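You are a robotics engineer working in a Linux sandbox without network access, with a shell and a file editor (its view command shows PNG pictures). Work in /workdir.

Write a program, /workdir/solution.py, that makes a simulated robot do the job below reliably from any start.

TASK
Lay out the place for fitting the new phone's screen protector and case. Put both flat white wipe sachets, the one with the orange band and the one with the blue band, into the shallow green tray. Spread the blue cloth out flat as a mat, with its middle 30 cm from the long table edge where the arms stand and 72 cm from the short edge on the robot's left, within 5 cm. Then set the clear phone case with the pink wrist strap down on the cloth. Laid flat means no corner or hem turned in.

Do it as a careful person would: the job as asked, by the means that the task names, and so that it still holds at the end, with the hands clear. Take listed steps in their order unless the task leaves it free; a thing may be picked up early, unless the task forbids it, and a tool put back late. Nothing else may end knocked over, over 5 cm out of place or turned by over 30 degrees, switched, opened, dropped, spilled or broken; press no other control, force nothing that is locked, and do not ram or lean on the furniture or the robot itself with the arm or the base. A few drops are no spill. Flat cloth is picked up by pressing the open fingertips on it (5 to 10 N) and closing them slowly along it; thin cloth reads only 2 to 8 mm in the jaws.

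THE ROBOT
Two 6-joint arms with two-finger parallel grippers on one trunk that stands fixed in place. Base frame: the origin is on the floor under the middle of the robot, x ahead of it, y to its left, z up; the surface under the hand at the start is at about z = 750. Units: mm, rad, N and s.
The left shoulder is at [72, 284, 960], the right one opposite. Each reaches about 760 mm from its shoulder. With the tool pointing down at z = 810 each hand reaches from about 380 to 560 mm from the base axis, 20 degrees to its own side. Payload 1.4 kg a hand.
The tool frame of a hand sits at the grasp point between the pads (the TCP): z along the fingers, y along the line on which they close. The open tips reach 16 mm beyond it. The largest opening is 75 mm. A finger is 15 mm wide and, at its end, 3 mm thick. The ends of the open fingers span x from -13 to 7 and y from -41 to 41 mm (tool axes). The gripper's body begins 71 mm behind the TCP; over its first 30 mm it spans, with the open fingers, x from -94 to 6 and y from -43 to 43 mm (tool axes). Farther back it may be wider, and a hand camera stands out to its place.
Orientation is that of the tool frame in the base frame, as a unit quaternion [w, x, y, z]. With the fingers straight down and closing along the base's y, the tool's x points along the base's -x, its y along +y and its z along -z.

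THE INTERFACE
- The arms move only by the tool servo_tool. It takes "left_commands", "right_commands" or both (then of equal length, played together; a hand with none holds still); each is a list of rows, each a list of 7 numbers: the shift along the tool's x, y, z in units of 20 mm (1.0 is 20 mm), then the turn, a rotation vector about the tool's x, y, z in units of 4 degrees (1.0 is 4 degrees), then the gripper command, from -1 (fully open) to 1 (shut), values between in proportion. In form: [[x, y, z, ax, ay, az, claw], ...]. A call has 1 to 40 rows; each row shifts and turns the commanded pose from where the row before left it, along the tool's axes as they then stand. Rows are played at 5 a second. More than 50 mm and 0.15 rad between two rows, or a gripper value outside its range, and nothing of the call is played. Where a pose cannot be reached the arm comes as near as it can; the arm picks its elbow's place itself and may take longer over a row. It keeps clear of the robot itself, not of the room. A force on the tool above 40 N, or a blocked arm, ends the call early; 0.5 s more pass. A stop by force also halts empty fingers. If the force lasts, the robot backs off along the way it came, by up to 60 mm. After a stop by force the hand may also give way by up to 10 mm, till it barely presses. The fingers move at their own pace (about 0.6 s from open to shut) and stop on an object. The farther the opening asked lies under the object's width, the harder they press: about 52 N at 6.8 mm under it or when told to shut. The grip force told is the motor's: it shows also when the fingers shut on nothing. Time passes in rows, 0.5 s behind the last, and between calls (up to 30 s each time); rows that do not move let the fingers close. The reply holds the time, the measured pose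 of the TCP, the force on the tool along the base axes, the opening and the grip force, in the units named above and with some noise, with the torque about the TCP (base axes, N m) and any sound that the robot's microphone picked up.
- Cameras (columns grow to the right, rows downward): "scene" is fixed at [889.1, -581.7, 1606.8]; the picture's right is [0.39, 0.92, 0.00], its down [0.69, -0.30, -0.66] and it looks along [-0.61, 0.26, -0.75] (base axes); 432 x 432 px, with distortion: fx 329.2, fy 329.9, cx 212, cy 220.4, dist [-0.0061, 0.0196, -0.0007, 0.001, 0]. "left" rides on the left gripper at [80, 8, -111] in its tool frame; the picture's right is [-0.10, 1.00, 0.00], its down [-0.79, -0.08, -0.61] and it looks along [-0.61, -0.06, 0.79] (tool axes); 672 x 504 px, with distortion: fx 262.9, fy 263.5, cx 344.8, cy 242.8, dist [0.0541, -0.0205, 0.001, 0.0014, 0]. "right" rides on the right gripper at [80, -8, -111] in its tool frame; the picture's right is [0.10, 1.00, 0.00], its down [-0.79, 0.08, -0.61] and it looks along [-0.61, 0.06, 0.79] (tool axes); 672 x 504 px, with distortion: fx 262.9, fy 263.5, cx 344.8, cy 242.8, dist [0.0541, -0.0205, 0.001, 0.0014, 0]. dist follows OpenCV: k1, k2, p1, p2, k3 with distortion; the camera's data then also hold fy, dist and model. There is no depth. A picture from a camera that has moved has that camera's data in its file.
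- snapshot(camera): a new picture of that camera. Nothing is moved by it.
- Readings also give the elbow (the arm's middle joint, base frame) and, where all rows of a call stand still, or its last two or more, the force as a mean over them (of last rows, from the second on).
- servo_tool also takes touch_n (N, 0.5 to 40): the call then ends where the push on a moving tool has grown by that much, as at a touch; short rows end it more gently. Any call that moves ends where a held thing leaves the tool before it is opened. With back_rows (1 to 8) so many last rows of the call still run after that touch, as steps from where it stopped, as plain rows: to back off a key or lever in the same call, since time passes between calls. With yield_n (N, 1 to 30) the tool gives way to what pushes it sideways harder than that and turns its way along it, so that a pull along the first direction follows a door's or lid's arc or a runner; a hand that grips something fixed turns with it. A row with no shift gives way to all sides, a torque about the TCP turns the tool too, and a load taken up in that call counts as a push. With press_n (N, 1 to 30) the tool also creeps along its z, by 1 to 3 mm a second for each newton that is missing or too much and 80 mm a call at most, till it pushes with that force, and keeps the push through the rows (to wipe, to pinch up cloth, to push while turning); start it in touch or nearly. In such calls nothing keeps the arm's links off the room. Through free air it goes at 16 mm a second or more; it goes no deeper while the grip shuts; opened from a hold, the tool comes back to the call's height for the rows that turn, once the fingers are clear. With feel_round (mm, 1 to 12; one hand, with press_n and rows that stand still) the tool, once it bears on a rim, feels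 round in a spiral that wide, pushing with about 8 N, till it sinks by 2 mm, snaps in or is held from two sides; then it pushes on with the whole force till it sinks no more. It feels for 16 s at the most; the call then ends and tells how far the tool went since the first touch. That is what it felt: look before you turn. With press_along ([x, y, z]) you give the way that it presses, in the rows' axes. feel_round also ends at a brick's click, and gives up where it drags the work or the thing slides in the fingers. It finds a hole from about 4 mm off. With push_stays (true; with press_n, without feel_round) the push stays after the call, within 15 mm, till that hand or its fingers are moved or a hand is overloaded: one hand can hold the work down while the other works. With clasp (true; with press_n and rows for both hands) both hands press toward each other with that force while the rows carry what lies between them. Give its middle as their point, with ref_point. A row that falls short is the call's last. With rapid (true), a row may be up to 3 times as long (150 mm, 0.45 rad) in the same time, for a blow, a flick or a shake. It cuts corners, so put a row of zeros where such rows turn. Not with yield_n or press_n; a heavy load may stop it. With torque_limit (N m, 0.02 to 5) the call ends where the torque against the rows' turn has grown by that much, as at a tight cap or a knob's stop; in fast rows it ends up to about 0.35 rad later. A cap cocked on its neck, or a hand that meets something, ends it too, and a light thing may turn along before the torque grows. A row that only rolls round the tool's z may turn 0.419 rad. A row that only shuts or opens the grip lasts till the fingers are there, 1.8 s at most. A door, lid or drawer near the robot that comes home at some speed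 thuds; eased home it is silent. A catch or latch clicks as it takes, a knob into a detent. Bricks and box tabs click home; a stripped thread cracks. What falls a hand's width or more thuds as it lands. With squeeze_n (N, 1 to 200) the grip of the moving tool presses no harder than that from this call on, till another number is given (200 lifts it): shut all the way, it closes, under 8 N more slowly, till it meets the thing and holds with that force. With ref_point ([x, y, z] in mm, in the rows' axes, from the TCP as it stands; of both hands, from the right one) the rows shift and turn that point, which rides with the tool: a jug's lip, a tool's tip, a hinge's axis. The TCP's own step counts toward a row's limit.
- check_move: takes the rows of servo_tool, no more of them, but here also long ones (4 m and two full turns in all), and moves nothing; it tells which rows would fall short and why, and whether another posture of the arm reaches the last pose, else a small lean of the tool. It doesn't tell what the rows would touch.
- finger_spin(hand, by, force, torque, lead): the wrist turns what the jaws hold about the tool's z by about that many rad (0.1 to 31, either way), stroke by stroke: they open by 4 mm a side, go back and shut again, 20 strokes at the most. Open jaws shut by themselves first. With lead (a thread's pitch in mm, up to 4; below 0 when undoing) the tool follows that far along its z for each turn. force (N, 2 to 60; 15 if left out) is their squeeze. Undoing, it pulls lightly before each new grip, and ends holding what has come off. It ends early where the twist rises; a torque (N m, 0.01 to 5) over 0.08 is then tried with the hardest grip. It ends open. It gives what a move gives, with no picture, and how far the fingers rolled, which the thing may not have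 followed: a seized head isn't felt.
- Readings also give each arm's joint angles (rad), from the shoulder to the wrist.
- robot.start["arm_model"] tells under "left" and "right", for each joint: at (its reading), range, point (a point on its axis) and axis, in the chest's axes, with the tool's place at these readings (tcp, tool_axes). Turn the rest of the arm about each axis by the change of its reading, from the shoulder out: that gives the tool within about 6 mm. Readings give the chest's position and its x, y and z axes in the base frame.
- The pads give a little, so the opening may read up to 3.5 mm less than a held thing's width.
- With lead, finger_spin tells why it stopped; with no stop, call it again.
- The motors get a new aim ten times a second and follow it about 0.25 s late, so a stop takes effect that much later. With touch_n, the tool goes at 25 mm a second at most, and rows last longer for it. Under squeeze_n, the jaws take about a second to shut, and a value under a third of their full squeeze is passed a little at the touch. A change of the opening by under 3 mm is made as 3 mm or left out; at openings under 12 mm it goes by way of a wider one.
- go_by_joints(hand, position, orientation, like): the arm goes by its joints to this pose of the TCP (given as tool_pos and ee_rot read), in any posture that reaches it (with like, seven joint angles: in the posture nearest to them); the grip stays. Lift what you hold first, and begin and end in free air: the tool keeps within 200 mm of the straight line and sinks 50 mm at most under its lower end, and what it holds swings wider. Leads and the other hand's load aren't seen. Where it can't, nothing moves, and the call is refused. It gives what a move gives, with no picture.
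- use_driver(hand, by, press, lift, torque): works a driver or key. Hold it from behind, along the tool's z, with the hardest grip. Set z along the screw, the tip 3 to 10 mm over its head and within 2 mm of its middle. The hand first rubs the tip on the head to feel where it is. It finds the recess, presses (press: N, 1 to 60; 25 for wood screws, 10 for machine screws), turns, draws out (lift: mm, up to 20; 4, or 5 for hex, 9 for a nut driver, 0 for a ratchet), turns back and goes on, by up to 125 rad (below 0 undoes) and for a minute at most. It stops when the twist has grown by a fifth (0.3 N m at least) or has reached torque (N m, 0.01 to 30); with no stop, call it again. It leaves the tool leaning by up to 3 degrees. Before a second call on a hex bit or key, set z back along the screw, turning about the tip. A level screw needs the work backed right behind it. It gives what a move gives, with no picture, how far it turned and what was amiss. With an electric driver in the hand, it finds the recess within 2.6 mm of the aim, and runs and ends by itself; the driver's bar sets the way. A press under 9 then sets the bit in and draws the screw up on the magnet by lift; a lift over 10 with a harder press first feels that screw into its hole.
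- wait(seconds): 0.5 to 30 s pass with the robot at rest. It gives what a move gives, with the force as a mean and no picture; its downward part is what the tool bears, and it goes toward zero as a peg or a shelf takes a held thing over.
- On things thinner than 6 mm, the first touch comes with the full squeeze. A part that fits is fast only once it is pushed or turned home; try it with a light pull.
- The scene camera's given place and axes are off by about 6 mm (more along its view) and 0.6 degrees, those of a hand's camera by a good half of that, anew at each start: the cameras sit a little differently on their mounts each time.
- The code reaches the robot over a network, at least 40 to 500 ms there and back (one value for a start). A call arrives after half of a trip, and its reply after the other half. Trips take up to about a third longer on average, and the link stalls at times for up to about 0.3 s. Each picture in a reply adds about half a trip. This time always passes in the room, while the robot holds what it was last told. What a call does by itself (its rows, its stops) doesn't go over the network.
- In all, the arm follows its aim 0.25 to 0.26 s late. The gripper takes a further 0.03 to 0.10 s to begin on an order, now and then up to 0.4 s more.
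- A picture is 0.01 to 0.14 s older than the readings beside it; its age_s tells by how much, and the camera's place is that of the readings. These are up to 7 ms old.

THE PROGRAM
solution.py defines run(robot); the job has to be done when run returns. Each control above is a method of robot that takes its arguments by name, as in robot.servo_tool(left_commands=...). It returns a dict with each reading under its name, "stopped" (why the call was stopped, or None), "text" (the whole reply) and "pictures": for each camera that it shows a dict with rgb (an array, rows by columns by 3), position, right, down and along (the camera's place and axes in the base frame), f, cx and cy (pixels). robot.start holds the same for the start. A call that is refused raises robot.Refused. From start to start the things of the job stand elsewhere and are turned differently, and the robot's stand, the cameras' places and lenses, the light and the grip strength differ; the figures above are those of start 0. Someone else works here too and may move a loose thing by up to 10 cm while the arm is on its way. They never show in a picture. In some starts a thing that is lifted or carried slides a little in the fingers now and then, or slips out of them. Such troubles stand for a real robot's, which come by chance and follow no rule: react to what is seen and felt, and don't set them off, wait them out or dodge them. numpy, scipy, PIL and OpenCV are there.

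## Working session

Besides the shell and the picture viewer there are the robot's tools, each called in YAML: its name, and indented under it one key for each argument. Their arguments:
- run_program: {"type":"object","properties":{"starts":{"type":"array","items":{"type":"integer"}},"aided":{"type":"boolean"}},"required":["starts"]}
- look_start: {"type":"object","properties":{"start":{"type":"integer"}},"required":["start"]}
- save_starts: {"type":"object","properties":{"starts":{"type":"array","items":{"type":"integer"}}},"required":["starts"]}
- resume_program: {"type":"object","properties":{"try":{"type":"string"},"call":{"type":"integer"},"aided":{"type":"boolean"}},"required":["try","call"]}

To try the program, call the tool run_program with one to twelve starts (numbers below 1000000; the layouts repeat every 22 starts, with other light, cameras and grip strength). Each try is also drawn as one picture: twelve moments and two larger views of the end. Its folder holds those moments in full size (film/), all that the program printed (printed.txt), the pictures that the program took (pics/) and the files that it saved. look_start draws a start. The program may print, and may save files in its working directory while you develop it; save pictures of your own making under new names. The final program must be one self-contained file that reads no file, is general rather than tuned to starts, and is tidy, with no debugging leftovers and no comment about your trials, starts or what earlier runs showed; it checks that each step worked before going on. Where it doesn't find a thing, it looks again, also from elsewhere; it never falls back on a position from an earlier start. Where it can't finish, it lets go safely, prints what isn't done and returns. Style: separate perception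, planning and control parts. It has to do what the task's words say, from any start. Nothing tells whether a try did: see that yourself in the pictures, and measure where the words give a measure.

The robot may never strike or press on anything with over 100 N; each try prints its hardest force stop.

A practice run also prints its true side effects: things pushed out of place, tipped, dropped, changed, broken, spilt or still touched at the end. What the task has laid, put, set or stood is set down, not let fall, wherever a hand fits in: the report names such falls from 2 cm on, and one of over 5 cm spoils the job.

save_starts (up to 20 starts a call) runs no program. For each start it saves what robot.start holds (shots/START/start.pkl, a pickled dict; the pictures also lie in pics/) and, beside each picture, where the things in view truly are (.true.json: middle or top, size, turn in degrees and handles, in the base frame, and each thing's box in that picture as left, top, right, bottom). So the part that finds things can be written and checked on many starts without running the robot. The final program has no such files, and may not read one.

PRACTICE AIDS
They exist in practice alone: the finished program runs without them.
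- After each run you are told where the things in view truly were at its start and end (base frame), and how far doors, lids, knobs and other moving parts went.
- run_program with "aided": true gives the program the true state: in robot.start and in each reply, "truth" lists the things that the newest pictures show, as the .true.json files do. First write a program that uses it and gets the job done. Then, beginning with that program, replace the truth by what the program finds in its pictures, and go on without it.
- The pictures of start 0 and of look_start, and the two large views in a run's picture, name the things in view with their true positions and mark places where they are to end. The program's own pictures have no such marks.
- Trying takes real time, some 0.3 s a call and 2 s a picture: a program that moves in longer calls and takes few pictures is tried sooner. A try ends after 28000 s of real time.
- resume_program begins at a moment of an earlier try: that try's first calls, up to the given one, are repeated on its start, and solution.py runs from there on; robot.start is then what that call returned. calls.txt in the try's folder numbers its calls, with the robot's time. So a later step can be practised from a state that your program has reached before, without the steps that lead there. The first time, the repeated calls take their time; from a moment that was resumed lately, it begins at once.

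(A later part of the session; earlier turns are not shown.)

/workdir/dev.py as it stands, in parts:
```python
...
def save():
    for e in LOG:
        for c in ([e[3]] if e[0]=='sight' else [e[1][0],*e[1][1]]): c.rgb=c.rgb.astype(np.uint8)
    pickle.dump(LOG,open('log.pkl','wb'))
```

run_program:
  starts: [4411,4412,4413,4414,4415,4416,4417,4418,4419,4420,4421]
  aided: false

```text
start 4411: the program ran to its end; ended at 356 s after 187 calls; force stops 0; side effects: none; picture: runs/050_start4411/film.png
truly, at the start (base frame, mm): dry wipe sachet middle [247.0, 445.0, 751.0], turned 93.0 degrees; fitting tray middle [354.0, 357.0, 756.0], turned -170.0 degrees; wet wipe sachet middle [256.0, 112.0, 751.0], turned 79.0 degrees; microfibre cloth middle [304.0, -2.0, 751.0], its own corners [[222.0, 68.0, 751.0], [234.0, -79.0, 751.0], [381.0, -71.0, 751.0], [369.0, 76.0, 751.0]], 100% lying open; clear middle patch top [450.0, -170.0, 750.0], turned -90.0 degrees; clear phone case middle [522.0, 434.0, 758.0], turned -133.0 degrees; card holder middle [411.0, -357.0, 752.0], turned -92.0 degrees; triangle card middle [369.0, -381.0, 751.0], turned -54.0 degrees; trapezium card middle [286.0, -391.0, 750.0], turned -86.0 degrees; screen protector middle [486.0, 454.0, 751.0], turned -170.0 degrees; backing film middle [490.0, 455.0, 751.0], turned -170.0 degrees; circle card middle [350.0, -403.0, 750.0], turned -90.0 degrees; paper sleeve middle [484.0, 469.0, 752.0]; star card middle [309.0, -413.0, 751.0], turned -90.0 degrees; wrist strap middle [593.0, 303.0, 754.0]; strap collar middle [597.0, 358.0, 756.0], turned to -0.8 degrees (shut -95.0, open 95.0)
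truly, at the end (base frame, mm): dry wipe sachet middle [361.0, 325.0, 755.0], turned 101.0 degrees; fitting tray middle [354.0, 357.0, 756.0], turned -170.0 degrees; wet wipe sachet middle [347.0, 401.0, 755.0], turned -170.0 degrees; microfibre cloth middle [453.0, -188.0, 751.0], its own corners [[370.0, -120.0, 751.0], [386.0, -266.0, 751.0], [533.0, -254.0, 751.0], [516.0, -107.0, 751.0]], 100% lying open; clear middle patch top [450.0, -170.0, 750.0], turned -90.0 degrees; clear phone case middle [460.0, -190.0, 756.0], turned 17.0 degrees; trapezium card middle [286.0, -391.0, 750.0], turned -86.0 degrees; star card middle [309.0, -413.0, 751.0], turned -90.0 degrees; circle card middle [350.0, -403.0, 750.0], turned -90.0 degrees; triangle card middle [369.0, -381.0, 751.0], turned -54.0 degrees; card holder middle [411.0, -357.0, 752.0], turned -92.0 degrees; square card middle [250.0, -508.0, 750.0], turned -80.0 degrees; clear wrapper middle [383.0, -483.0, 752.0]; screen protector middle [488.0, 455.0, 752.0], turned -170.0 degrees; backing film middle [491.0, 456.0, 752.0], turned -170.0 degrees; paper sleeve middle [486.0, 471.0, 753.0]
truly, parts that move: strap collar turns from -95 (shut) to 95 (open) degrees: -0.8 at the start, -12.4 to 90.2 on the way, 1 at the end; strap ring turns from -55 (shut) to 105 (open) degrees: 0.1 at the start, -20.7 to 52.4 on the way, 45.4 at the end; new phone power key slides from 0 (shut) to 1 (open) mm: -0 at the start, -0 to -0 on the way, -0 at the end
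The job is done.

start 4412: the program ran to its end; ended at 294 s after 174 calls; force stops 0; side effects: none; picture: runs/050_start4412/film.png
truly, at the start (base frame, mm): dry wipe sachet middle [343.0, 353.0, 751.0], turned 87.0 degrees; fitting tray middle [449.0, 176.0, 756.0], turned 101.0 degrees; wet wipe sachet middle [239.0, 182.0, 751.0], turned -85.0 degrees; microfibre cloth middle [354.0, -52.0, 751.0], its own corners [[272.0, 18.0, 751.0], [284.0, -129.0, 751.0], [431.0, -121.0, 751.0], [419.0, 26.0, 751.0]], 100% lying open; clear middle patch top [500.0, -220.0, 750.0], turned -90.0 degrees; clear phone case middle [572.0, 384.0, 758.0], turned -133.0 degrees; screen protector middle [536.0, 404.0, 751.0], turned -170.0 degrees; backing film middle [540.0, 405.0, 751.0], turned -170.0 degrees; paper sleeve middle [534.0, 419.0, 752.0]; wrist strap middle [643.0, 253.0, 754.0]; strap collar middle [647.0, 308.0, 756.0], turned to -0.8 degrees (shut -95.0, open 95.0); new phone middle [682.0, 76.0, 755.0], turned -90.0 degrees; trapezium card middle [336.0, -441.0, 750.0], turned -86.0 degrees
truly, at the end (base frame, mm): dry wipe sachet middle [412.0, 177.0, 755.0], turned 11.0 degrees; fitting tray middle [454.0, 178.0, 756.0], turned 101.0 degrees; wet wipe sachet middle [491.0, 186.0, 755.0], turned -169.0 degrees; microfibre cloth middle [484.0, -217.0, 750.0], its own corners [[403.0, -147.0, 751.0], [414.0, -294.0, 751.0], [561.0, -286.0, 751.0], [550.0, -139.0, 751.0]], 100% lying open; clear middle patch top [500.0, -220.0, 750.0], turned -90.0 degrees; clear phone case middle [489.0, -212.0, 756.0], turned 41.0 degrees; trapezium card middle [336.0, -441.0, 750.0], turned -86.0 degrees; star card middle [359.0, -463.0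, 751.0], turned -90.0 degrees; circle card middle [400.0, -453.0, 750.0], turned -90.0 degrees; triangle card middle [419.0, -431.0, 751.0], turned -54.0 degrees; card holder middle [461.0, -407.0, 752.0], turned -92.0 degrees; strap collar middle [409.0, -142.0, 756.0], turned to 1.0 degrees (shut -95.0, open 95.0); square card middle [300.0, -558.0, 750.0], turned -80.0 degrees; strap ring middle [427.0, -148.0, 757.0], turned to 53.9 degrees (shut -55.0, open 105.0); wrist strap middle [378.0, -100.0, 754.0]; clear wrapper middle [433.0, -533.0, 752.0]
truly, parts that move: strap collar turns from -95 (shut) to 95 (open) degrees: -0.8 at the start, -3.9 to 89.2 on the way, 1 at the end; strap ring turns from -55 (shut) to 105 (open) degrees: 0.1 at the start, -4.8 to 55.1 on the way, 53.9 at the end; new phone power key slides from 0 (shut) to 1 (open) mm: -0 at the start, -0 to -0 on the way, -0 at the end
The job is done.

start 4413: the program ran to its end; ended at 302 s after 164 calls; force stops 0; side effects: none; picture: runs/050_start4413/film.png
truly, at the start (base frame, mm): dry wipe sachet middle [346.0, -37.0, 751.0], turned 132.0 degrees; fitting tray middle [525.0, -95.0, 756.0], turned 116.0 degrees; wet wipe sachet middle [334.0, -145.0, 751.0], turned -18.0 degrees; microfibre cloth middle [248.0, -322.0, 751.0], its own corners [[241.0, -215.0, 751.0], [145.0, -327.0, 751.0], [254.0, -425.0, 751.0], [350.0, -313.0, 751.0]], 100% lying open; clear middle patch top [233.0, -544.0, 750.0], turned -135.0 degrees; clear phone case middle [711.0, -169.0, 758.0], turned -178.0 degrees; new phone middle [571.0, -464.0, 755.0], turned -135.0 degrees; felt squeegee middle [477.0, -668.0, 753.0], turned -123.0 degrees; wrist strap middle [669.0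, -311.0, 754.0]; card holder middle [74.0, -649.0, 752.0], turned -137.0 degrees
truly, at the end (base frame, mm): dry wipe sachet middle [501.0, -113.0, 755.0], turned 116.0 degrees; fitting tray middle [525.0, -98.0, 756.0], turned 116.0 degrees; wet wipe sachet middle [558.0, -80.0, 755.0], turned 26.0 degrees; microfibre cloth middle [230.0, -545.0, 750.0], its own corners [[218.0, -438.0, 751.0], [126.0, -553.0, 751.0], [239.0, -647.0, 751.0], [331.0, -532.0, 751.0]], 100% lying open; clear middle patch top [233.0, -544.0, 750.0], turned -135.0 degrees; clear phone case middle [237.0, -544.0, 756.0], turned -3.0 degrees; wrist strap middle [249.0, -386.0, 754.0]; strap collar middle [233.0, -436.0, 756.0], turned to 1.0 degrees (shut -95.0, open 95.0)
truly, parts that move: strap collar turns from -95 (shut) to 95 (open) degrees: -0.8 at the start, -0.8 to 90.8 on the way, 1 at the end; new phone power key slides from 0 (shut) to 1 (open) mm: -0 at the start, -0 to -0 on the way, -0 at the end; new phone volume down key slides from 0 (shut) to 1 (open) mm: -0 at the start, -0 to -0 on the way, -0 at the end; new phone volume up key slides from 0 (shut) to 1 (open) mm: -0 at the start, -0 to -0 on the way, -0 at the end; strap ring turns from -55 (shut) to 105 (open) degrees: 0.1 at the start, -32.1 to 42.4 on the way, 40.7 at the end
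The job is done.

start 4414: the program ran to its end; ended at 329 s after 196 calls; force stops 0; side effects: none; picture: runs/050_start4414/film.png
truly, at the start (base frame, mm): dry wipe sachet middle [253.0, 444.0, 751.0], turned 80.0 degrees; fitting tray middle [373.0, 348.0, 756.0], turned 24.0 degrees; wet wipe sachet middle [281.0, 160.0, 751.0], turned -137.0 degrees; microfibre cloth middle [354.0, -2.0, 751.0], its own corners [[272.0, 68.0, 751.0], [284.0, -79.0, 751.0], [431.0, -71.0, 751.0], [419.0, 76.0, 751.0]], 100% lying open; clear middle patch top [500.0, -170.0, 750.0], turned -90.0 degrees; clear phone case middle [572.0, 434.0, 758.0], turned -133.0 degrees; trapezium card middle [336.0, -391.0, 750.0], turned -86.0 degrees; triangle card middle [419.0, -381.0, 751.0], turned -54.0 degrees; card holder middle [461.0, -357.0, 752.0], turned -92.0 degrees; star card middle [359.0, -413.0, 751.0], turned -90.0 degrees; circle card middle [400.0, -403.0, 750.0], turned -90.0 degrees
truly, at the end (base frame, mm): dry wipe sachet middle [360.0, 372.0, 755.0], turned 115.0 degrees; fitting tray middle [377.0, 337.0, 756.0], turned 24.0 degrees; wet wipe sachet middle [398.0, 309.0, 755.0], turned -67.0 degrees; microfibre cloth middle [494.0, -161.0, 750.0], its own corners [[415.0, -88.0, 751.0], [422.0, -235.0, 751.0], [569.0, -232.0, 751.0], [562.0, -85.0, 751.0]], 100% lying open; clear middle patch top [500.0, -170.0, 750.0], turned -90.0 degrees; clear phone case middle [491.0, -161.0, 756.0], turned 77.0 degrees; trapezium card middle [336.0, -391.0, 750.0], turned -86.0 degrees; star card middle [359.0, -413.0, 751.0], turned -90.0 degrees; circle card middle [400.0, -403.0, 750.0], turned -90.0 degrees; triangle card middle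 [419.0, -381.0, 751.0], turned -54.0 degrees; square card middle [300.0, -508.0, 750.0], turned -80.0 degrees; card holder middle [461.0, -357.0, 752.0], turned -92.0 degrees; strap collar middle [384.0, -145.0, 756.0], turned to 0.9 degrees (shut -95.0, open 95.0); wrist strap middle [340.0, -119.0, 754.0]; clear wrapper middle [433.0, -483.0, 752.0]; screen protector middle [537.0, 454.0, 752.0], turned -170.0 degrees
truly, parts that move: strap collar turns from -95 (shut) to 95 (open) degrees: -0.8 at the start, -11.8 to 89.9 on the way, 0.9 at the end; new phone power key slides from 0 (shut) to 1 (open) mm: -0 at the start, -0 to -0 on the way, -0 at the end; new phone volume down key slides from 0 (shut) to 1 (open) mm: -0 at the start, -0 to -0 on the way, -0 at the end; strap ring turns from -55 (shut) to 105 (open) degrees: 0.1 at the start, -6.8 to 44.6 on the way, 38.8 at the end
Setback: the sachet with the orange band was not gripped
The job is done.

start 4415: the program ran to its end; ended at 263 s after 175 calls; force stops 0; side effects: none; picture: runs/050_start4415/film.png
truly, at the start (base frame, mm): dry wipe sachet middle [294.0, 303.0, 751.0], turned 13.0 degrees; fitting tray middle [349.0, 418.0, 756.0], turned 86.0 degrees; wet wipe sachet middle [233.0, 28.0, 751.0], turned -60.0 degrees; microfibre cloth middle [354.0, -52.0, 751.0], its own corners [[272.0, 18.0, 751.0], [284.0, -129.0, 751.0], [431.0, -121.0, 751.0], [419.0, 26.0, 751.0]], 100% lying open; clear middle patch top [500.0, -220.0, 750.0], turned -90.0 degrees; clear phone case middle [572.0, 384.0, 758.0], turned -133.0 degrees; trapezium card middle [336.0, -441.0, 750.0], turned -86.0 degrees; card holder middle [461.0, -407.0, 752.0], turned -92.0 degrees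; triangle card middle [419.0, -431.0, 751.0], turned -54.0 degrees; circle card middle [400.0, -453.0, 750.0], turned -90.0 degrees; star card middle [359.0, -463.0, 751.0], turned -90.0 degrees; screen protector middle [536.0, 404.0, 751.0], turned -170.0 degrees; backing film middle [540.0, 405.0, 751.0], turned -170.0 degrees; paper sleeve middle [534.0, 419.0, 752.0]
truly, at the end (base frame, mm): dry wipe sachet middle [318.0, 417.0, 755.0], turned 86.0 degrees; fitting tray middle [354.0, 417.0, 756.0], turned 86.0 degrees; wet wipe sachet middle [396.0, 413.0, 755.0], turned 87.0 degrees; microfibre cloth middle [507.0, -221.0, 750.0], its own corners [[423.0, -154.0, 751.0], [441.0, -300.0, 751.0], [587.0, -286.0, 751.0], [570.0, -140.0, 751.0]], 100% lying open; clear middle patch top [500.0, -220.0, 750.0], turned -90.0 degrees; clear phone case middle [506.0, -217.0, 756.0], turned 76.0 degrees; trapezium card middle [336.0, -441.0, 750.0], turned -86.0 degrees; star card middle [359.0, -463.0, 751.0], turned -90.0 degrees; wrist strap middle [353.0, -176.0, 754.0]; strap collar middle [399.0, -200.0, 756.0], turned to 1.0 degrees (shut -95.0, open 95.0); circle card middle [400.0, -453.0, 750.0], turned -90.0 degrees; triangle card middle [419.0, -431.0, 751.0], turned -54.0 degrees; card holder middle [461.0, -407.0, 752.0], turned -92.0 degrees; square card middle [300.0, -558.0, 750.0], turned -80.0 degrees; clear wrapper middle [433.0, -533.0, 752.0]; screen protector middle [536.0, 404.0, 752.0], turned -170.0 degrees
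truly, parts that move: strap collar turns from -95 (shut) to 95 (open) degrees: -0.8 at the start, -11.7 to 90.9 on the way, 1 at the end; strap ring turns from -55 (shut) to 105 (open) degrees: 0.1 at the start, -6.8 to 52.7 on the way, 42.2 at the end
The job is done.

start 4416: the program ran to its end; ended at 273 s after 171 calls; force stops 0; side effects: none; picture: runs/050_start4416/film.png
truly, at the start (base frame, mm): dry wipe sachet middle [385.0, 121.0, 751.0], turned 155.0 degrees; fitting tray middle [416.0, -44.0, 756.0], turned 136.0 degrees; wet wipe sachet middle [314.0, -187.0, 751.0], turned -39.0 degrees; microfibre cloth middle [178.0, -252.0, 751.0], its own corners [[170.0, -144.0, 751.0], [74.0, -256.0, 751.0], [184.0, -355.0, 751.0], [280.0, -243.0, 751.0]], 100% lying open; clear middle patch top [163.0, -474.0, 750.0], turned -135.0 degrees; clear phone case middle [641.0, -98.0, 758.0], turned -178.0 degrees; new phone middle [501.0, -394.0, 755.0], turned -135.0 degrees; felt squeegee middle [406.0, -597.0, 753.0], turned -123.0 degrees; wrist strap middle [598.0, -240.0, 754.0]; screen protector middle [629.0, -58.0, 751.0], turned 145.0 degrees; backing film middle [632.0, -60.0, 751.0], turned 145.0 degrees; paper sleeve middle [638.0, -46.0, 752.0]; card holder middle [3.0, -579.0, 752.0], turned -137.0 degrees; strap collar middle [640.0, -205.0, 756.0], turned to -0.8 degrees (shut -95.0, open 95.0)
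truly, at the end (base frame, mm): dry wipe sachet middle [441.0, -13.0, 755.0], turned 136.0 degrees; fitting tray middle [415.0, -45.0, 756.0], turned 136.0 degrees; wet wipe sachet middle [393.0, -69.0, 755.0], turned -135.0 degrees; microfibre cloth middle [170.0, -484.0, 750.0], its own corners [[168.0, -377.0, 751.0], [66.0, -484.0, 751.0], [170.0, -588.0, 751.0], [271.0, -480.0, 751.0]], 100% lying open; clear middle patch top [163.0, -474.0, 750.0], turned -135.0 degrees; clear phone case middle [168.0, -484.0, 756.0], turned -60.0 degrees; strap collar middle [258.0, -423.0, 756.0], turned to 1.0 degrees (shut -95.0, open 95.0); strap ring middle [244.0, -436.0, 756.0], turned to 36.3 degrees (shut -55.0, open 105.0); wrist strap middle [309.0, -414.0, 754.0]; new phone middle [501.0, -394.0, 755.0], turned -135.0 degrees; felt squeegee middle [406.0, -597.0, 753.0], turned -123.0 degrees
truly, parts that move: strap collar turns from -95 (shut) to 95 (open) degrees: -0.8 at the start, -0.8 to 90 on the way, 1 at the end; strap ring turns from -55 (shut) to 105 (open) degrees: 0.1 at the start, 0.1 to 40.9 on the way, 36.3 at the end; new phone power key slides from 0 (shut) to 1 (open) mm: -0 at the start, -0 to -0 on the way, -0 at the end; new phone volume down key slides from 0 (shut) to 1 (open) mm: -0 at the start, -0 to -0 on the way, -0 at the end; new phone volume up key slides from 0 (shut) to 1 (open) mm: -0 at the start, -0 to -0 on the way, -0 at the end
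Setback: the right hand was stopped: stopped in row 10 (right hand): the held thing left the tool; the commanded pose is now the measured one
The job is done.

start 4417: the program ran to its end; ended at 274 s after 178 calls; force stops 0; side effects: none; picture: runs/050_start4417/film.png
truly, at the start (base frame, mm): dry wipe sachet middle [210.0, 384.0, 751.0], turned 25.0 degrees; fitting tray middle [336.0, 263.0, 756.0], turned -92.0 degrees; wet wipe sachet middle [344.0, 144.0, 751.0], turned 132.0 degrees; microfibre cloth middle [304.0, -2.0, 751.0], its own corners [[222.0, 69.0, 751.0], [234.0, -79.0, 751.0], [381.0, -71.0, 751.0], [369.0, 76.0, 751.0]], 100% lying open; clear middle patch top [450.0, -170.0, 750.0], turned -90.0 degrees; clear phone case middle [522.0, 434.0, 758.0], turned -133.0 degrees; wrist strap middle [593.0, 303.0, 754.0]; screen protector middle [486.0, 454.0, 751.0], turned -170.0 degrees; backing film middle [490.0, 455.0, 751.0], turned -170.0 degrees; strap collar middle [597.0, 358.0, 756.0], turned to -0.8 degrees (shut -95.0, open 95.0); paper sleeve middle [484.0, 469.0, 752.0]; new phone middle [632.0, 126.0, 755.0], turned -90.0 degrees; trapezium card middle [286.0, -391.0, 750.0], turned -85.0 degrees; card holder middle [412.0, -357.0, 752.0], turned -92.0 degrees; triangle card middle [370.0, -381.0, 751.0], turned -54.0 degrees; circle card middle [350.0, -403.0, 750.0], turned -90.0 degrees
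truly, at the end (base frame, mm): dry wipe sachet middle [307.0, 265.0, 755.0], turned -92.0 degrees; fitting tray middle [336.0, 264.0, 756.0], turned -92.0 degrees; wet wipe sachet middle [381.0, 265.0, 755.0], turned 88.0 degrees; microfibre cloth middle [467.0, -159.0, 750.0], its own corners [[383.0, -91.0, 751.0], [400.0, -238.0, 751.0], [546.0, -225.0, 751.0], [530.0, -78.0, 751.0]], 100% lying open; clear middle patch top [450.0, -170.0, 750.0], turned -90.0 degrees; clear phone case middle [473.0, -163.0, 756.0], turned 33.0 degrees; trapezium card middle [286.0, -391.0, 750.0], turned -85.0 degrees; star card middle [310.0, -413.0, 751.0], turned -90.0 degrees; circle card middle [350.0, -403.0, 750.0], turned -90.0 degrees; triangle card middle [370.0, -381.0, 751.0], turned -54.0 degrees; card holder middle [412.0, -357.0, 752.0], turned -92.0 degrees; square card middle [250.0, -508.0, 750.0], turned -80.0 degrees; clear wrapper middle [383.0, -483.0, 752.0]; screen protector middle [488.0, 456.0, 752.0], turned -171.0 degrees; backing film middle [491.0, 456.0, 752.0], turned -171.0 degrees; paper sleeve middle [485.0, 471.0, 753.0]
truly, parts that move: strap collar turns from -95 (shut) to 95 (open) degrees: -0.8 at the start, -12.4 to 89.7 on the way, 0.9 at the end; strap ring turns from -55 (shut) to 105 (open) degrees: 0.1 at the start, -7.9 to 44.1 on the way, 34.5 at the end
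The job is done.

start 4418: the program ran to its end; ended at 306 s after 169 calls; force stops 0; side effects: none; picture: runs/050_start4418/film.png
truly, at the start (base frame, mm): dry wipe sachet middle [272.0, 274.0, 751.0], turned 67.0 degrees; fitting tray middle [407.0, 162.0, 756.0], turned -173.0 degrees; wet wipe sachet middle [298.0, 102.0, 751.0], turned 64.0 degrees; microfibre cloth middle [354.0, -102.0, 751.0], its own corners [[272.0, -32.0, 751.0], [284.0, -179.0, 751.0], [431.0, -171.0, 751.0], [419.0, -24.0, 751.0]], 100% lying open; clear middle patch top [500.0, -270.0, 750.0], turned -90.0 degrees; clear phone case middle [572.0, 334.0, 758.0], turned -133.0 degrees; card holder middle [461.0, -457.0, 752.0], turned -92.0 degrees; trapezium card middle [336.0, -491.0, 750.0], turned -86.0 degrees; triangle card middle [419.0, -481.0, 751.0], turned -54.0 degrees; new phone middle [682.0, 26.0, 755.0], turned -90.0 degrees; circle card middle [400.0, -503.0, 750.0], turned -90.0 degrees
truly, at the end (base frame, mm): dry wipe sachet middle [408.0, 194.0, 755.0], turned 97.0 degrees; fitting tray middle [408.0, 154.0, 756.0], turned -173.0 degrees; wet wipe sachet middle [413.0, 119.0, 755.0], turned 97.0 degrees; microfibre cloth middle [505.0, -264.0, 750.0], its own corners [[423.0, -193.0, 751.0], [434.0, -339.0, 751.0], [581.0, -333.0, 751.0], [571.0, -185.0, 751.0]], 100% lying open; clear middle patch top [500.0, -270.0, 750.0], turned -90.0 degrees; clear phone case middle [509.0, -263.0, 756.0], turned 57.0 degrees; strap collar middle [413.0, -214.0, 756.0], turned to 1.1 degrees (shut -95.0, open 95.0); wrist strap middle [373.0, -180.0, 754.0]; trapezium card middle [336.0, -491.0, 750.0], turned -86.0 degrees; star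 card middle [359.0, -513.0, 751.0], turned -90.0 degrees; triangle card middle [419.0, -481.0, 751.0], turned -54.0 degrees; circle card middle [400.0, -503.0, 750.0], turned -90.0 degrees; card holder middle [461.0, -457.0, 752.0], turned -92.0 degrees; paper sleeve middle [535.0, 370.0, 753.0]; screen protector middle [537.0, 355.0, 752.0], turned -170.0 degrees; backing film middle [541.0, 355.0, 752.0], turned -170.0 degrees
truly, parts that move: strap collar turns from -95 (shut) to 95 (open) degrees: -0.8 at the start, -11.9 to 93.3 on the way, 1.1 at the end; strap ring turns from -55 (shut) to 105 (open) degrees: 0.1 at the start, -10.1 to 53.7 on the way, 47.9 at the end
The job is done.

start 4419: the program ran to its end; ended at 288 s after 192 calls; force stops 0; side effects: none; picture: runs/050_start4419/film.png
truly, at the start (base frame, mm): dry wipe sachet middle [301.0, 313.0, 751.0], turned -95.0 degrees; fitting tray middle [412.0, 348.0, 756.0], turned 176.0 degrees; wet wipe sachet middle [378.0, 65.0, 751.0], turned -166.0 degrees; microfibre cloth middle [354.0, -52.0, 751.0], its own corners [[272.0, 19.0, 751.0], [284.0, -129.0, 751.0], [431.0, -121.0, 751.0], [419.0, 26.0, 751.0]], 100% lying open; clear middle patch top [500.0, -220.0, 750.0], turned -90.0 degrees; clear phone case middle [572.0, 384.0, 758.0], turned -133.0 degrees; card holder middle [462.0, -407.0, 752.0], turned -92.0 degrees; trapezium card middle [336.0, -441.0, 750.0], turned -85.0 degrees; screen protector middle [536.0, 404.0, 751.0], turned -170.0 degrees; backing film middle [540.0, 405.0, 751.0], turned -170.0 degrees; triangle card middle [420.0, -431.0, 751.0], turned -54.0 degrees; wrist strap middle [643.0, 253.0, 754.0]; paper sleeve middle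 [534.0, 419.0, 752.0]; circle card middle [400.0, -453.0, 750.0], turned -90.0 degrees; star card middle [360.0, -463.0, 751.0], turned -90.0 degrees; strap collar middle [647.0, 308.0, 756.0], turned to -0.8 degrees (shut -95.0, open 95.0)
truly, at the end (base frame, mm): dry wipe sachet middle [417.0, 322.0, 755.0], turned -94.0 degrees; fitting tray middle [413.0, 355.0, 756.0], turned 176.0 degrees; wet wipe sachet middle [413.0, 392.0, 755.0], turned -95.0 degrees; microfibre cloth middle [509.0, -219.0, 750.0], its own corners [[429.0, -146.0, 751.0], [437.0, -293.0, 751.0], [584.0, -289.0, 751.0], [576.0, -142.0, 751.0]], 100% lying open; clear middle patch top [500.0, -220.0, 750.0], turned -90.0 degrees; clear phone case middle [503.0, -219.0, 756.0], turned 80.0 degrees; trapezium card middle [336.0, -441.0, 750.0], turned -85.0 degrees; wrist strap middle [350.0, -185.0, 754.0]; star card middle [360.0, -463.0, 751.0], turned -90.0 degrees; strap collar middle [395.0, -210.0, 756.0], turned to 1.1 degrees (shut -95.0, open 95.0); circle card middle [400.0, -453.0, 750.0], turned -90.0 degrees; triangle card middle [420.0, -431.0, 751.0], turned -54.0 degrees; card holder middle [462.0, -407.0, 752.0], turned -92.0 degrees; square card middle [300.0, -558.0, 750.0], turned -80.0 degrees; clear wrapper middle [433.0, -533.0, 752.0]; screen protector middle [536.0, 404.0, 752.0], turned -170.0 degrees
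truly, parts that move: strap collar turns from -95 (shut) to 95 (open) degrees: -0.8 at the start, -11.7 to 88.9 on the way, 1.1 at the end; strap ring turns from -55 (shut) to 105 (open) degrees: 0.1 at the start, -5 to 44.3 on the way, 37.8 at the end; new phone power key slides from 0 (shut) to 1 (open) mm: -0 at the start, -0 to -0 on the way, -0 at the end; new phone volume down key slides from 0 (shut) to 1 (open) mm: -0 at the start, -0 to -0 on the way, -0 at the end; new phone volume up key slides from 0 (shut) to 1 (open) mm: -0 at the start, -0 to -0 on the way, -0 at the end
The job is done.

start 4420: the program ran to its end; ended at 293 s after 197 calls; force stops 0; side effects: none; picture: runs/050_start4420/film.png
truly, at the start (base frame, mm): dry wipe sachet middle [256.0, 281.0, 751.0], turned -103.0 degrees; fitting tray middle [366.0, 315.0, 756.0], turned -12.0 degrees; wet wipe sachet middle [242.0, 124.0, 751.0], turned -93.0 degrees; microfibre cloth middle [354.0, -52.0, 751.0], its own corners [[272.0, 19.0, 751.0], [284.0, -129.0, 751.0], [431.0, -121.0, 751.0], [419.0, 26.0, 751.0]], 100% lying open; clear middle patch top [500.0, -220.0, 750.0], turned -90.0 degrees; clear phone case middle [572.0, 384.0, 758.0], turned -133.0 degrees; screen protector middle [536.0, 404.0, 751.0], turned -170.0 degrees; backing film middle [540.0, 405.0, 751.0], turned -170.0 degrees; wrist strap middle [643.0, 253.0, 754.0]; paper sleeve middle [534.0, 419.0, 752.0]; strap collar middle [647.0, 308.0, 756.0], turned to -0.8 degrees (shut -95.0, open 95.0); trapezium card middle [336.0, -441.0, 750.0], turned -85.0 degrees; new phone middle [682.0, 76.0, 755.0], turned -90.0 degrees; card holder middle [462.0, -407.0, 752.0], turned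 -92.0 degrees; triangle card middle [420.0, -431.0, 751.0], turned -54.0 degrees
truly, at the end (base frame, mm): dry wipe sachet middle [365.0, 283.0, 755.0], turned -101.0 degrees; fitting tray middle [366.0, 315.0, 756.0], turned -12.0 degrees; wet wipe sachet middle [377.0, 358.0, 755.0], turned -102.0 degrees; microfibre cloth middle [498.0, -222.0, 750.0], its own corners [[419.0, -150.0, 751.0], [426.0, -297.0, 751.0], [574.0, -293.0, 751.0], [566.0, -146.0, 751.0]], 100% lying open; clear middle patch top [500.0, -220.0, 750.0], turned -90.0 degrees; clear phone case middle [495.0, -222.0, 756.0], turned 60.0 degrees; trapezium card middle [336.0, -441.0, 750.0], turned -85.0 degrees; star card middle [360.0, -463.0, 751.0], turned -90.0 degrees; strap collar middle [396.0, -179.0, 756.0], turned to 1.0 degrees (shut -95.0, open 95.0); circle card middle [400.0, -453.0, 750.0], turned -90.0 degrees; triangle card middle [420.0, -431.0, 751.0], turned -54.0 degrees; wrist strap middle [358.0, -144.0, 754.0]; card holder middle [462.0, -407.0, 752.0], turned -92.0 degrees; square card middle [300.0, -558.0, 750.0], turned -80.0 degrees; clear wrapper middle [433.0, -533.0, 752.0]; backing film middle [542.0, 407.0, 752.0], turned -170.0 degrees
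truly, parts that move: strap collar turns from -95 (shut) to 95 (open) degrees: -0.8 at the start, -11.1 to 90.7 on the way, 1 at the end; strap ring turns from -55 (shut) to 105 (open) degrees: 0.1 at the start, 0.1 to 76 on the way, 46.2 at the end
Setback: the left hand was stopped: stopped in row 5 (left hand): the held thing left the tool; the commanded pose is now the measured one
The job is done.

start 4421: the program ran to its end; ended at 249 s after 144 calls; force stops 0; side effects: none; picture: runs/050_start4421/film.png
truly, at the start (base frame, mm): dry wipe sachet middle [299.0, -23.0, 751.0], turned 128.0 degrees; fitting tray middle [448.0, -112.0, 756.0], turned 148.0 degrees; wet wipe sachet middle [240.0, -160.0, 751.0], turned -102.0 degrees; microfibre cloth middle [178.0, -322.0, 751.0], its own corners [[170.0, -215.0, 751.0], [74.0, -327.0, 751.0], [184.0, -425.0, 751.0], [280.0, -313.0, 751.0]], 100% lying open; clear middle patch top [163.0, -544.0, 750.0], turned -135.0 degrees; clear phone case middle [641.0, -169.0, 758.0], turned -178.0 degrees; new phone middle [501.0, -464.0, 755.0], turned -135.0 degrees; felt squeegee middle [406.0, -668.0, 753.0], turned -123.0 degrees; wrist strap middle [598.0, -311.0, 754.0]; screen protector middle [629.0, -129.0, 751.0], turned 145.0 degrees; backing film middle [632.0, -131.0, 751.0], turned 145.0 degrees; strap collar middle [640.0, -275.0, 756.0], turned to -0.8 degrees (shut -95.0, open 95.0); paper sleeve middle [638.0, -116.0, 752.0]; card holder middle [3.0, -649.0, 752.0], turned -137.0 degrees
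truly, at the end (base frame, mm): dry wipe sachet middle [432.0, -145.0, 755.0], turned -32.0 degrees; fitting tray middle [448.0, -111.0, 756.0], turned 148.0 degrees; wet wipe sachet middle [468.0, -79.0, 755.0], turned 147.0 degrees; microfibre cloth middle [171.0, -547.0, 751.0], its own corners [[170.0, -440.0, 751.0], [68.0, -546.0, 751.0], [171.0, -651.0, 751.0], [273.0, -544.0, 751.0]], 100% lying open; clear middle patch top [163.0, -544.0, 750.0], turned -135.0 degrees; clear phone case middle [173.0, -543.0, 756.0], turned -31.0 degrees; wrist strap middle [274.0, -426.0, 754.0]; strap collar middle [227.0, -449.0, 756.0], turned to 1.0 degrees (shut -95.0, open 95.0); strap ring middle [216.0, -464.0, 756.0], turned to 20.7 degrees (shut -55.0, open 105.0); new phone middle [501.0, -464.0, 755.0], turned -135.0 degrees
truly, parts that move: strap collar turns from -95 (shut) to 95 (open) degrees: -0.8 at the start, -0.8 to 88.9 on the way, 1 at the end; strap ring turns from -55 (shut) to 105 (open) degrees: 0.1 at the start, -30.6 to 29.7 on the way, 20.7 at the end; new phone power key slides from 0 (shut) to 1 (open) mm: -0 at the start, -0 to -0 on the way, -0 at the end; new phone volume down key slides from 0 (shut) to 1 (open) mm: -0 at the start, -0 to -0 on the way, -0 at the end; new phone volume up key slides from 0 (shut) to 1 (open) mm: -0 at the start, -0 to -0 on the way, -0 at the end
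The job is done.
```

```bash
cd /workdir && md5sum solution.py runs/049_start4400/solution.py runs/050_start4421/solution.py && cat runs/049_start44*/printed.txt runs/050_start44*/printed.txt | sed 's/stopped in row.*left the tool.*/slip/' | sort | uniq -c; grep -l Setback runs/049_start44*/printed.txt runs/050_start44*/printed.txt | wc -l; python - <<'E'
import glob,json,sys,numpy as np
from PIL import Image, ImageDraw
ds=sorted(glob.glob('runs/049_start44*')+glob.glob('runs/050_start44*'))
W,H=224,168
im=Image.new('RGB',(W*6,H*4))
for i,d in enumerate(ds):
    f=sorted(glob.glob(d+'/pics/*_right.png'))[-1]
    a=Image.open(f).convert('RGB').crop((136,0,536,300)).resize((W,H),Image.LANCZOS)
    im.paste(a,(W*(i%6),H*(i//6))); ImageDraw.Draw(im).text((W*(i%6)+3,H*(i//6)+3),d[-4:],fill=(255,255,0))
im.save('/tmp/ends.png')
E
```

```text
182e7c76f21746192aa0206ab241131b  solution.py
182e7c76f21746192aa0206ab241131b  runs/049_start4400/solution.py
182e7c76f21746192aa0206ab241131b  runs/050_start4421/solution.py
      1 Setback: the case was not gripped
      5 Setback: the left hand was stopped: slip
      1 Setback: the right hand was stopped: slip
      2 Setback: the sachet with the orange band was not gripped
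     22 The job is done.
5
```

View /tmp/ends.png

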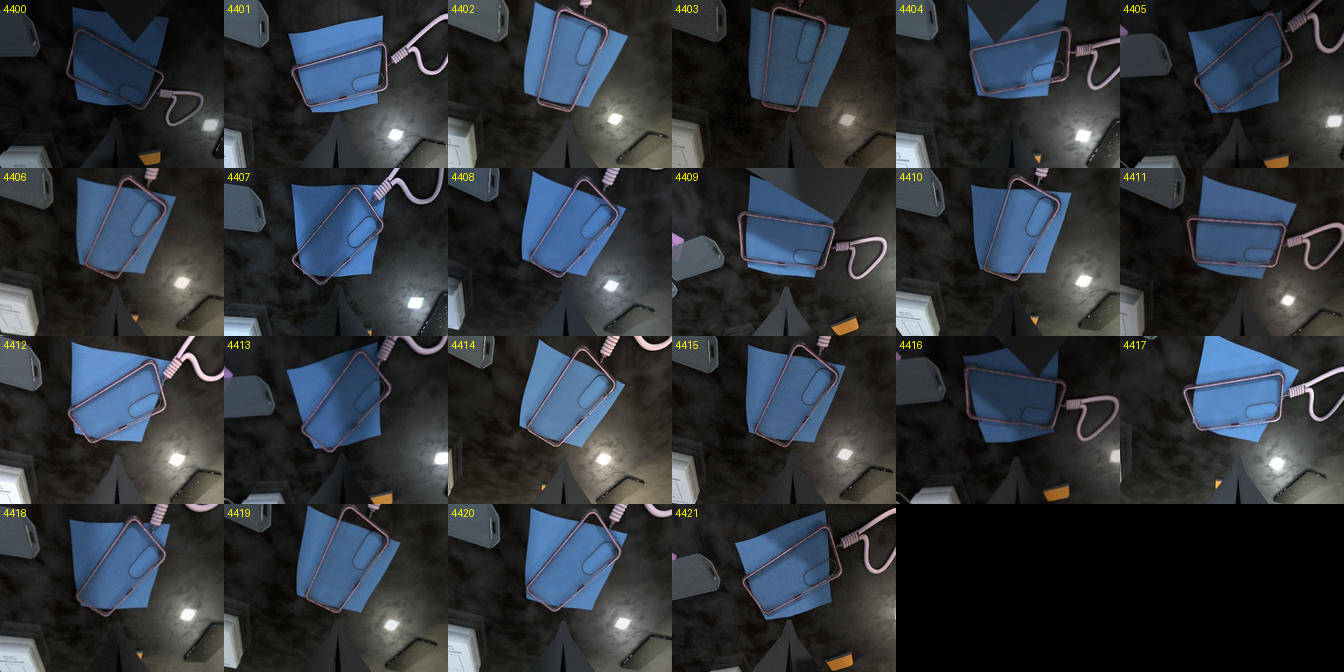

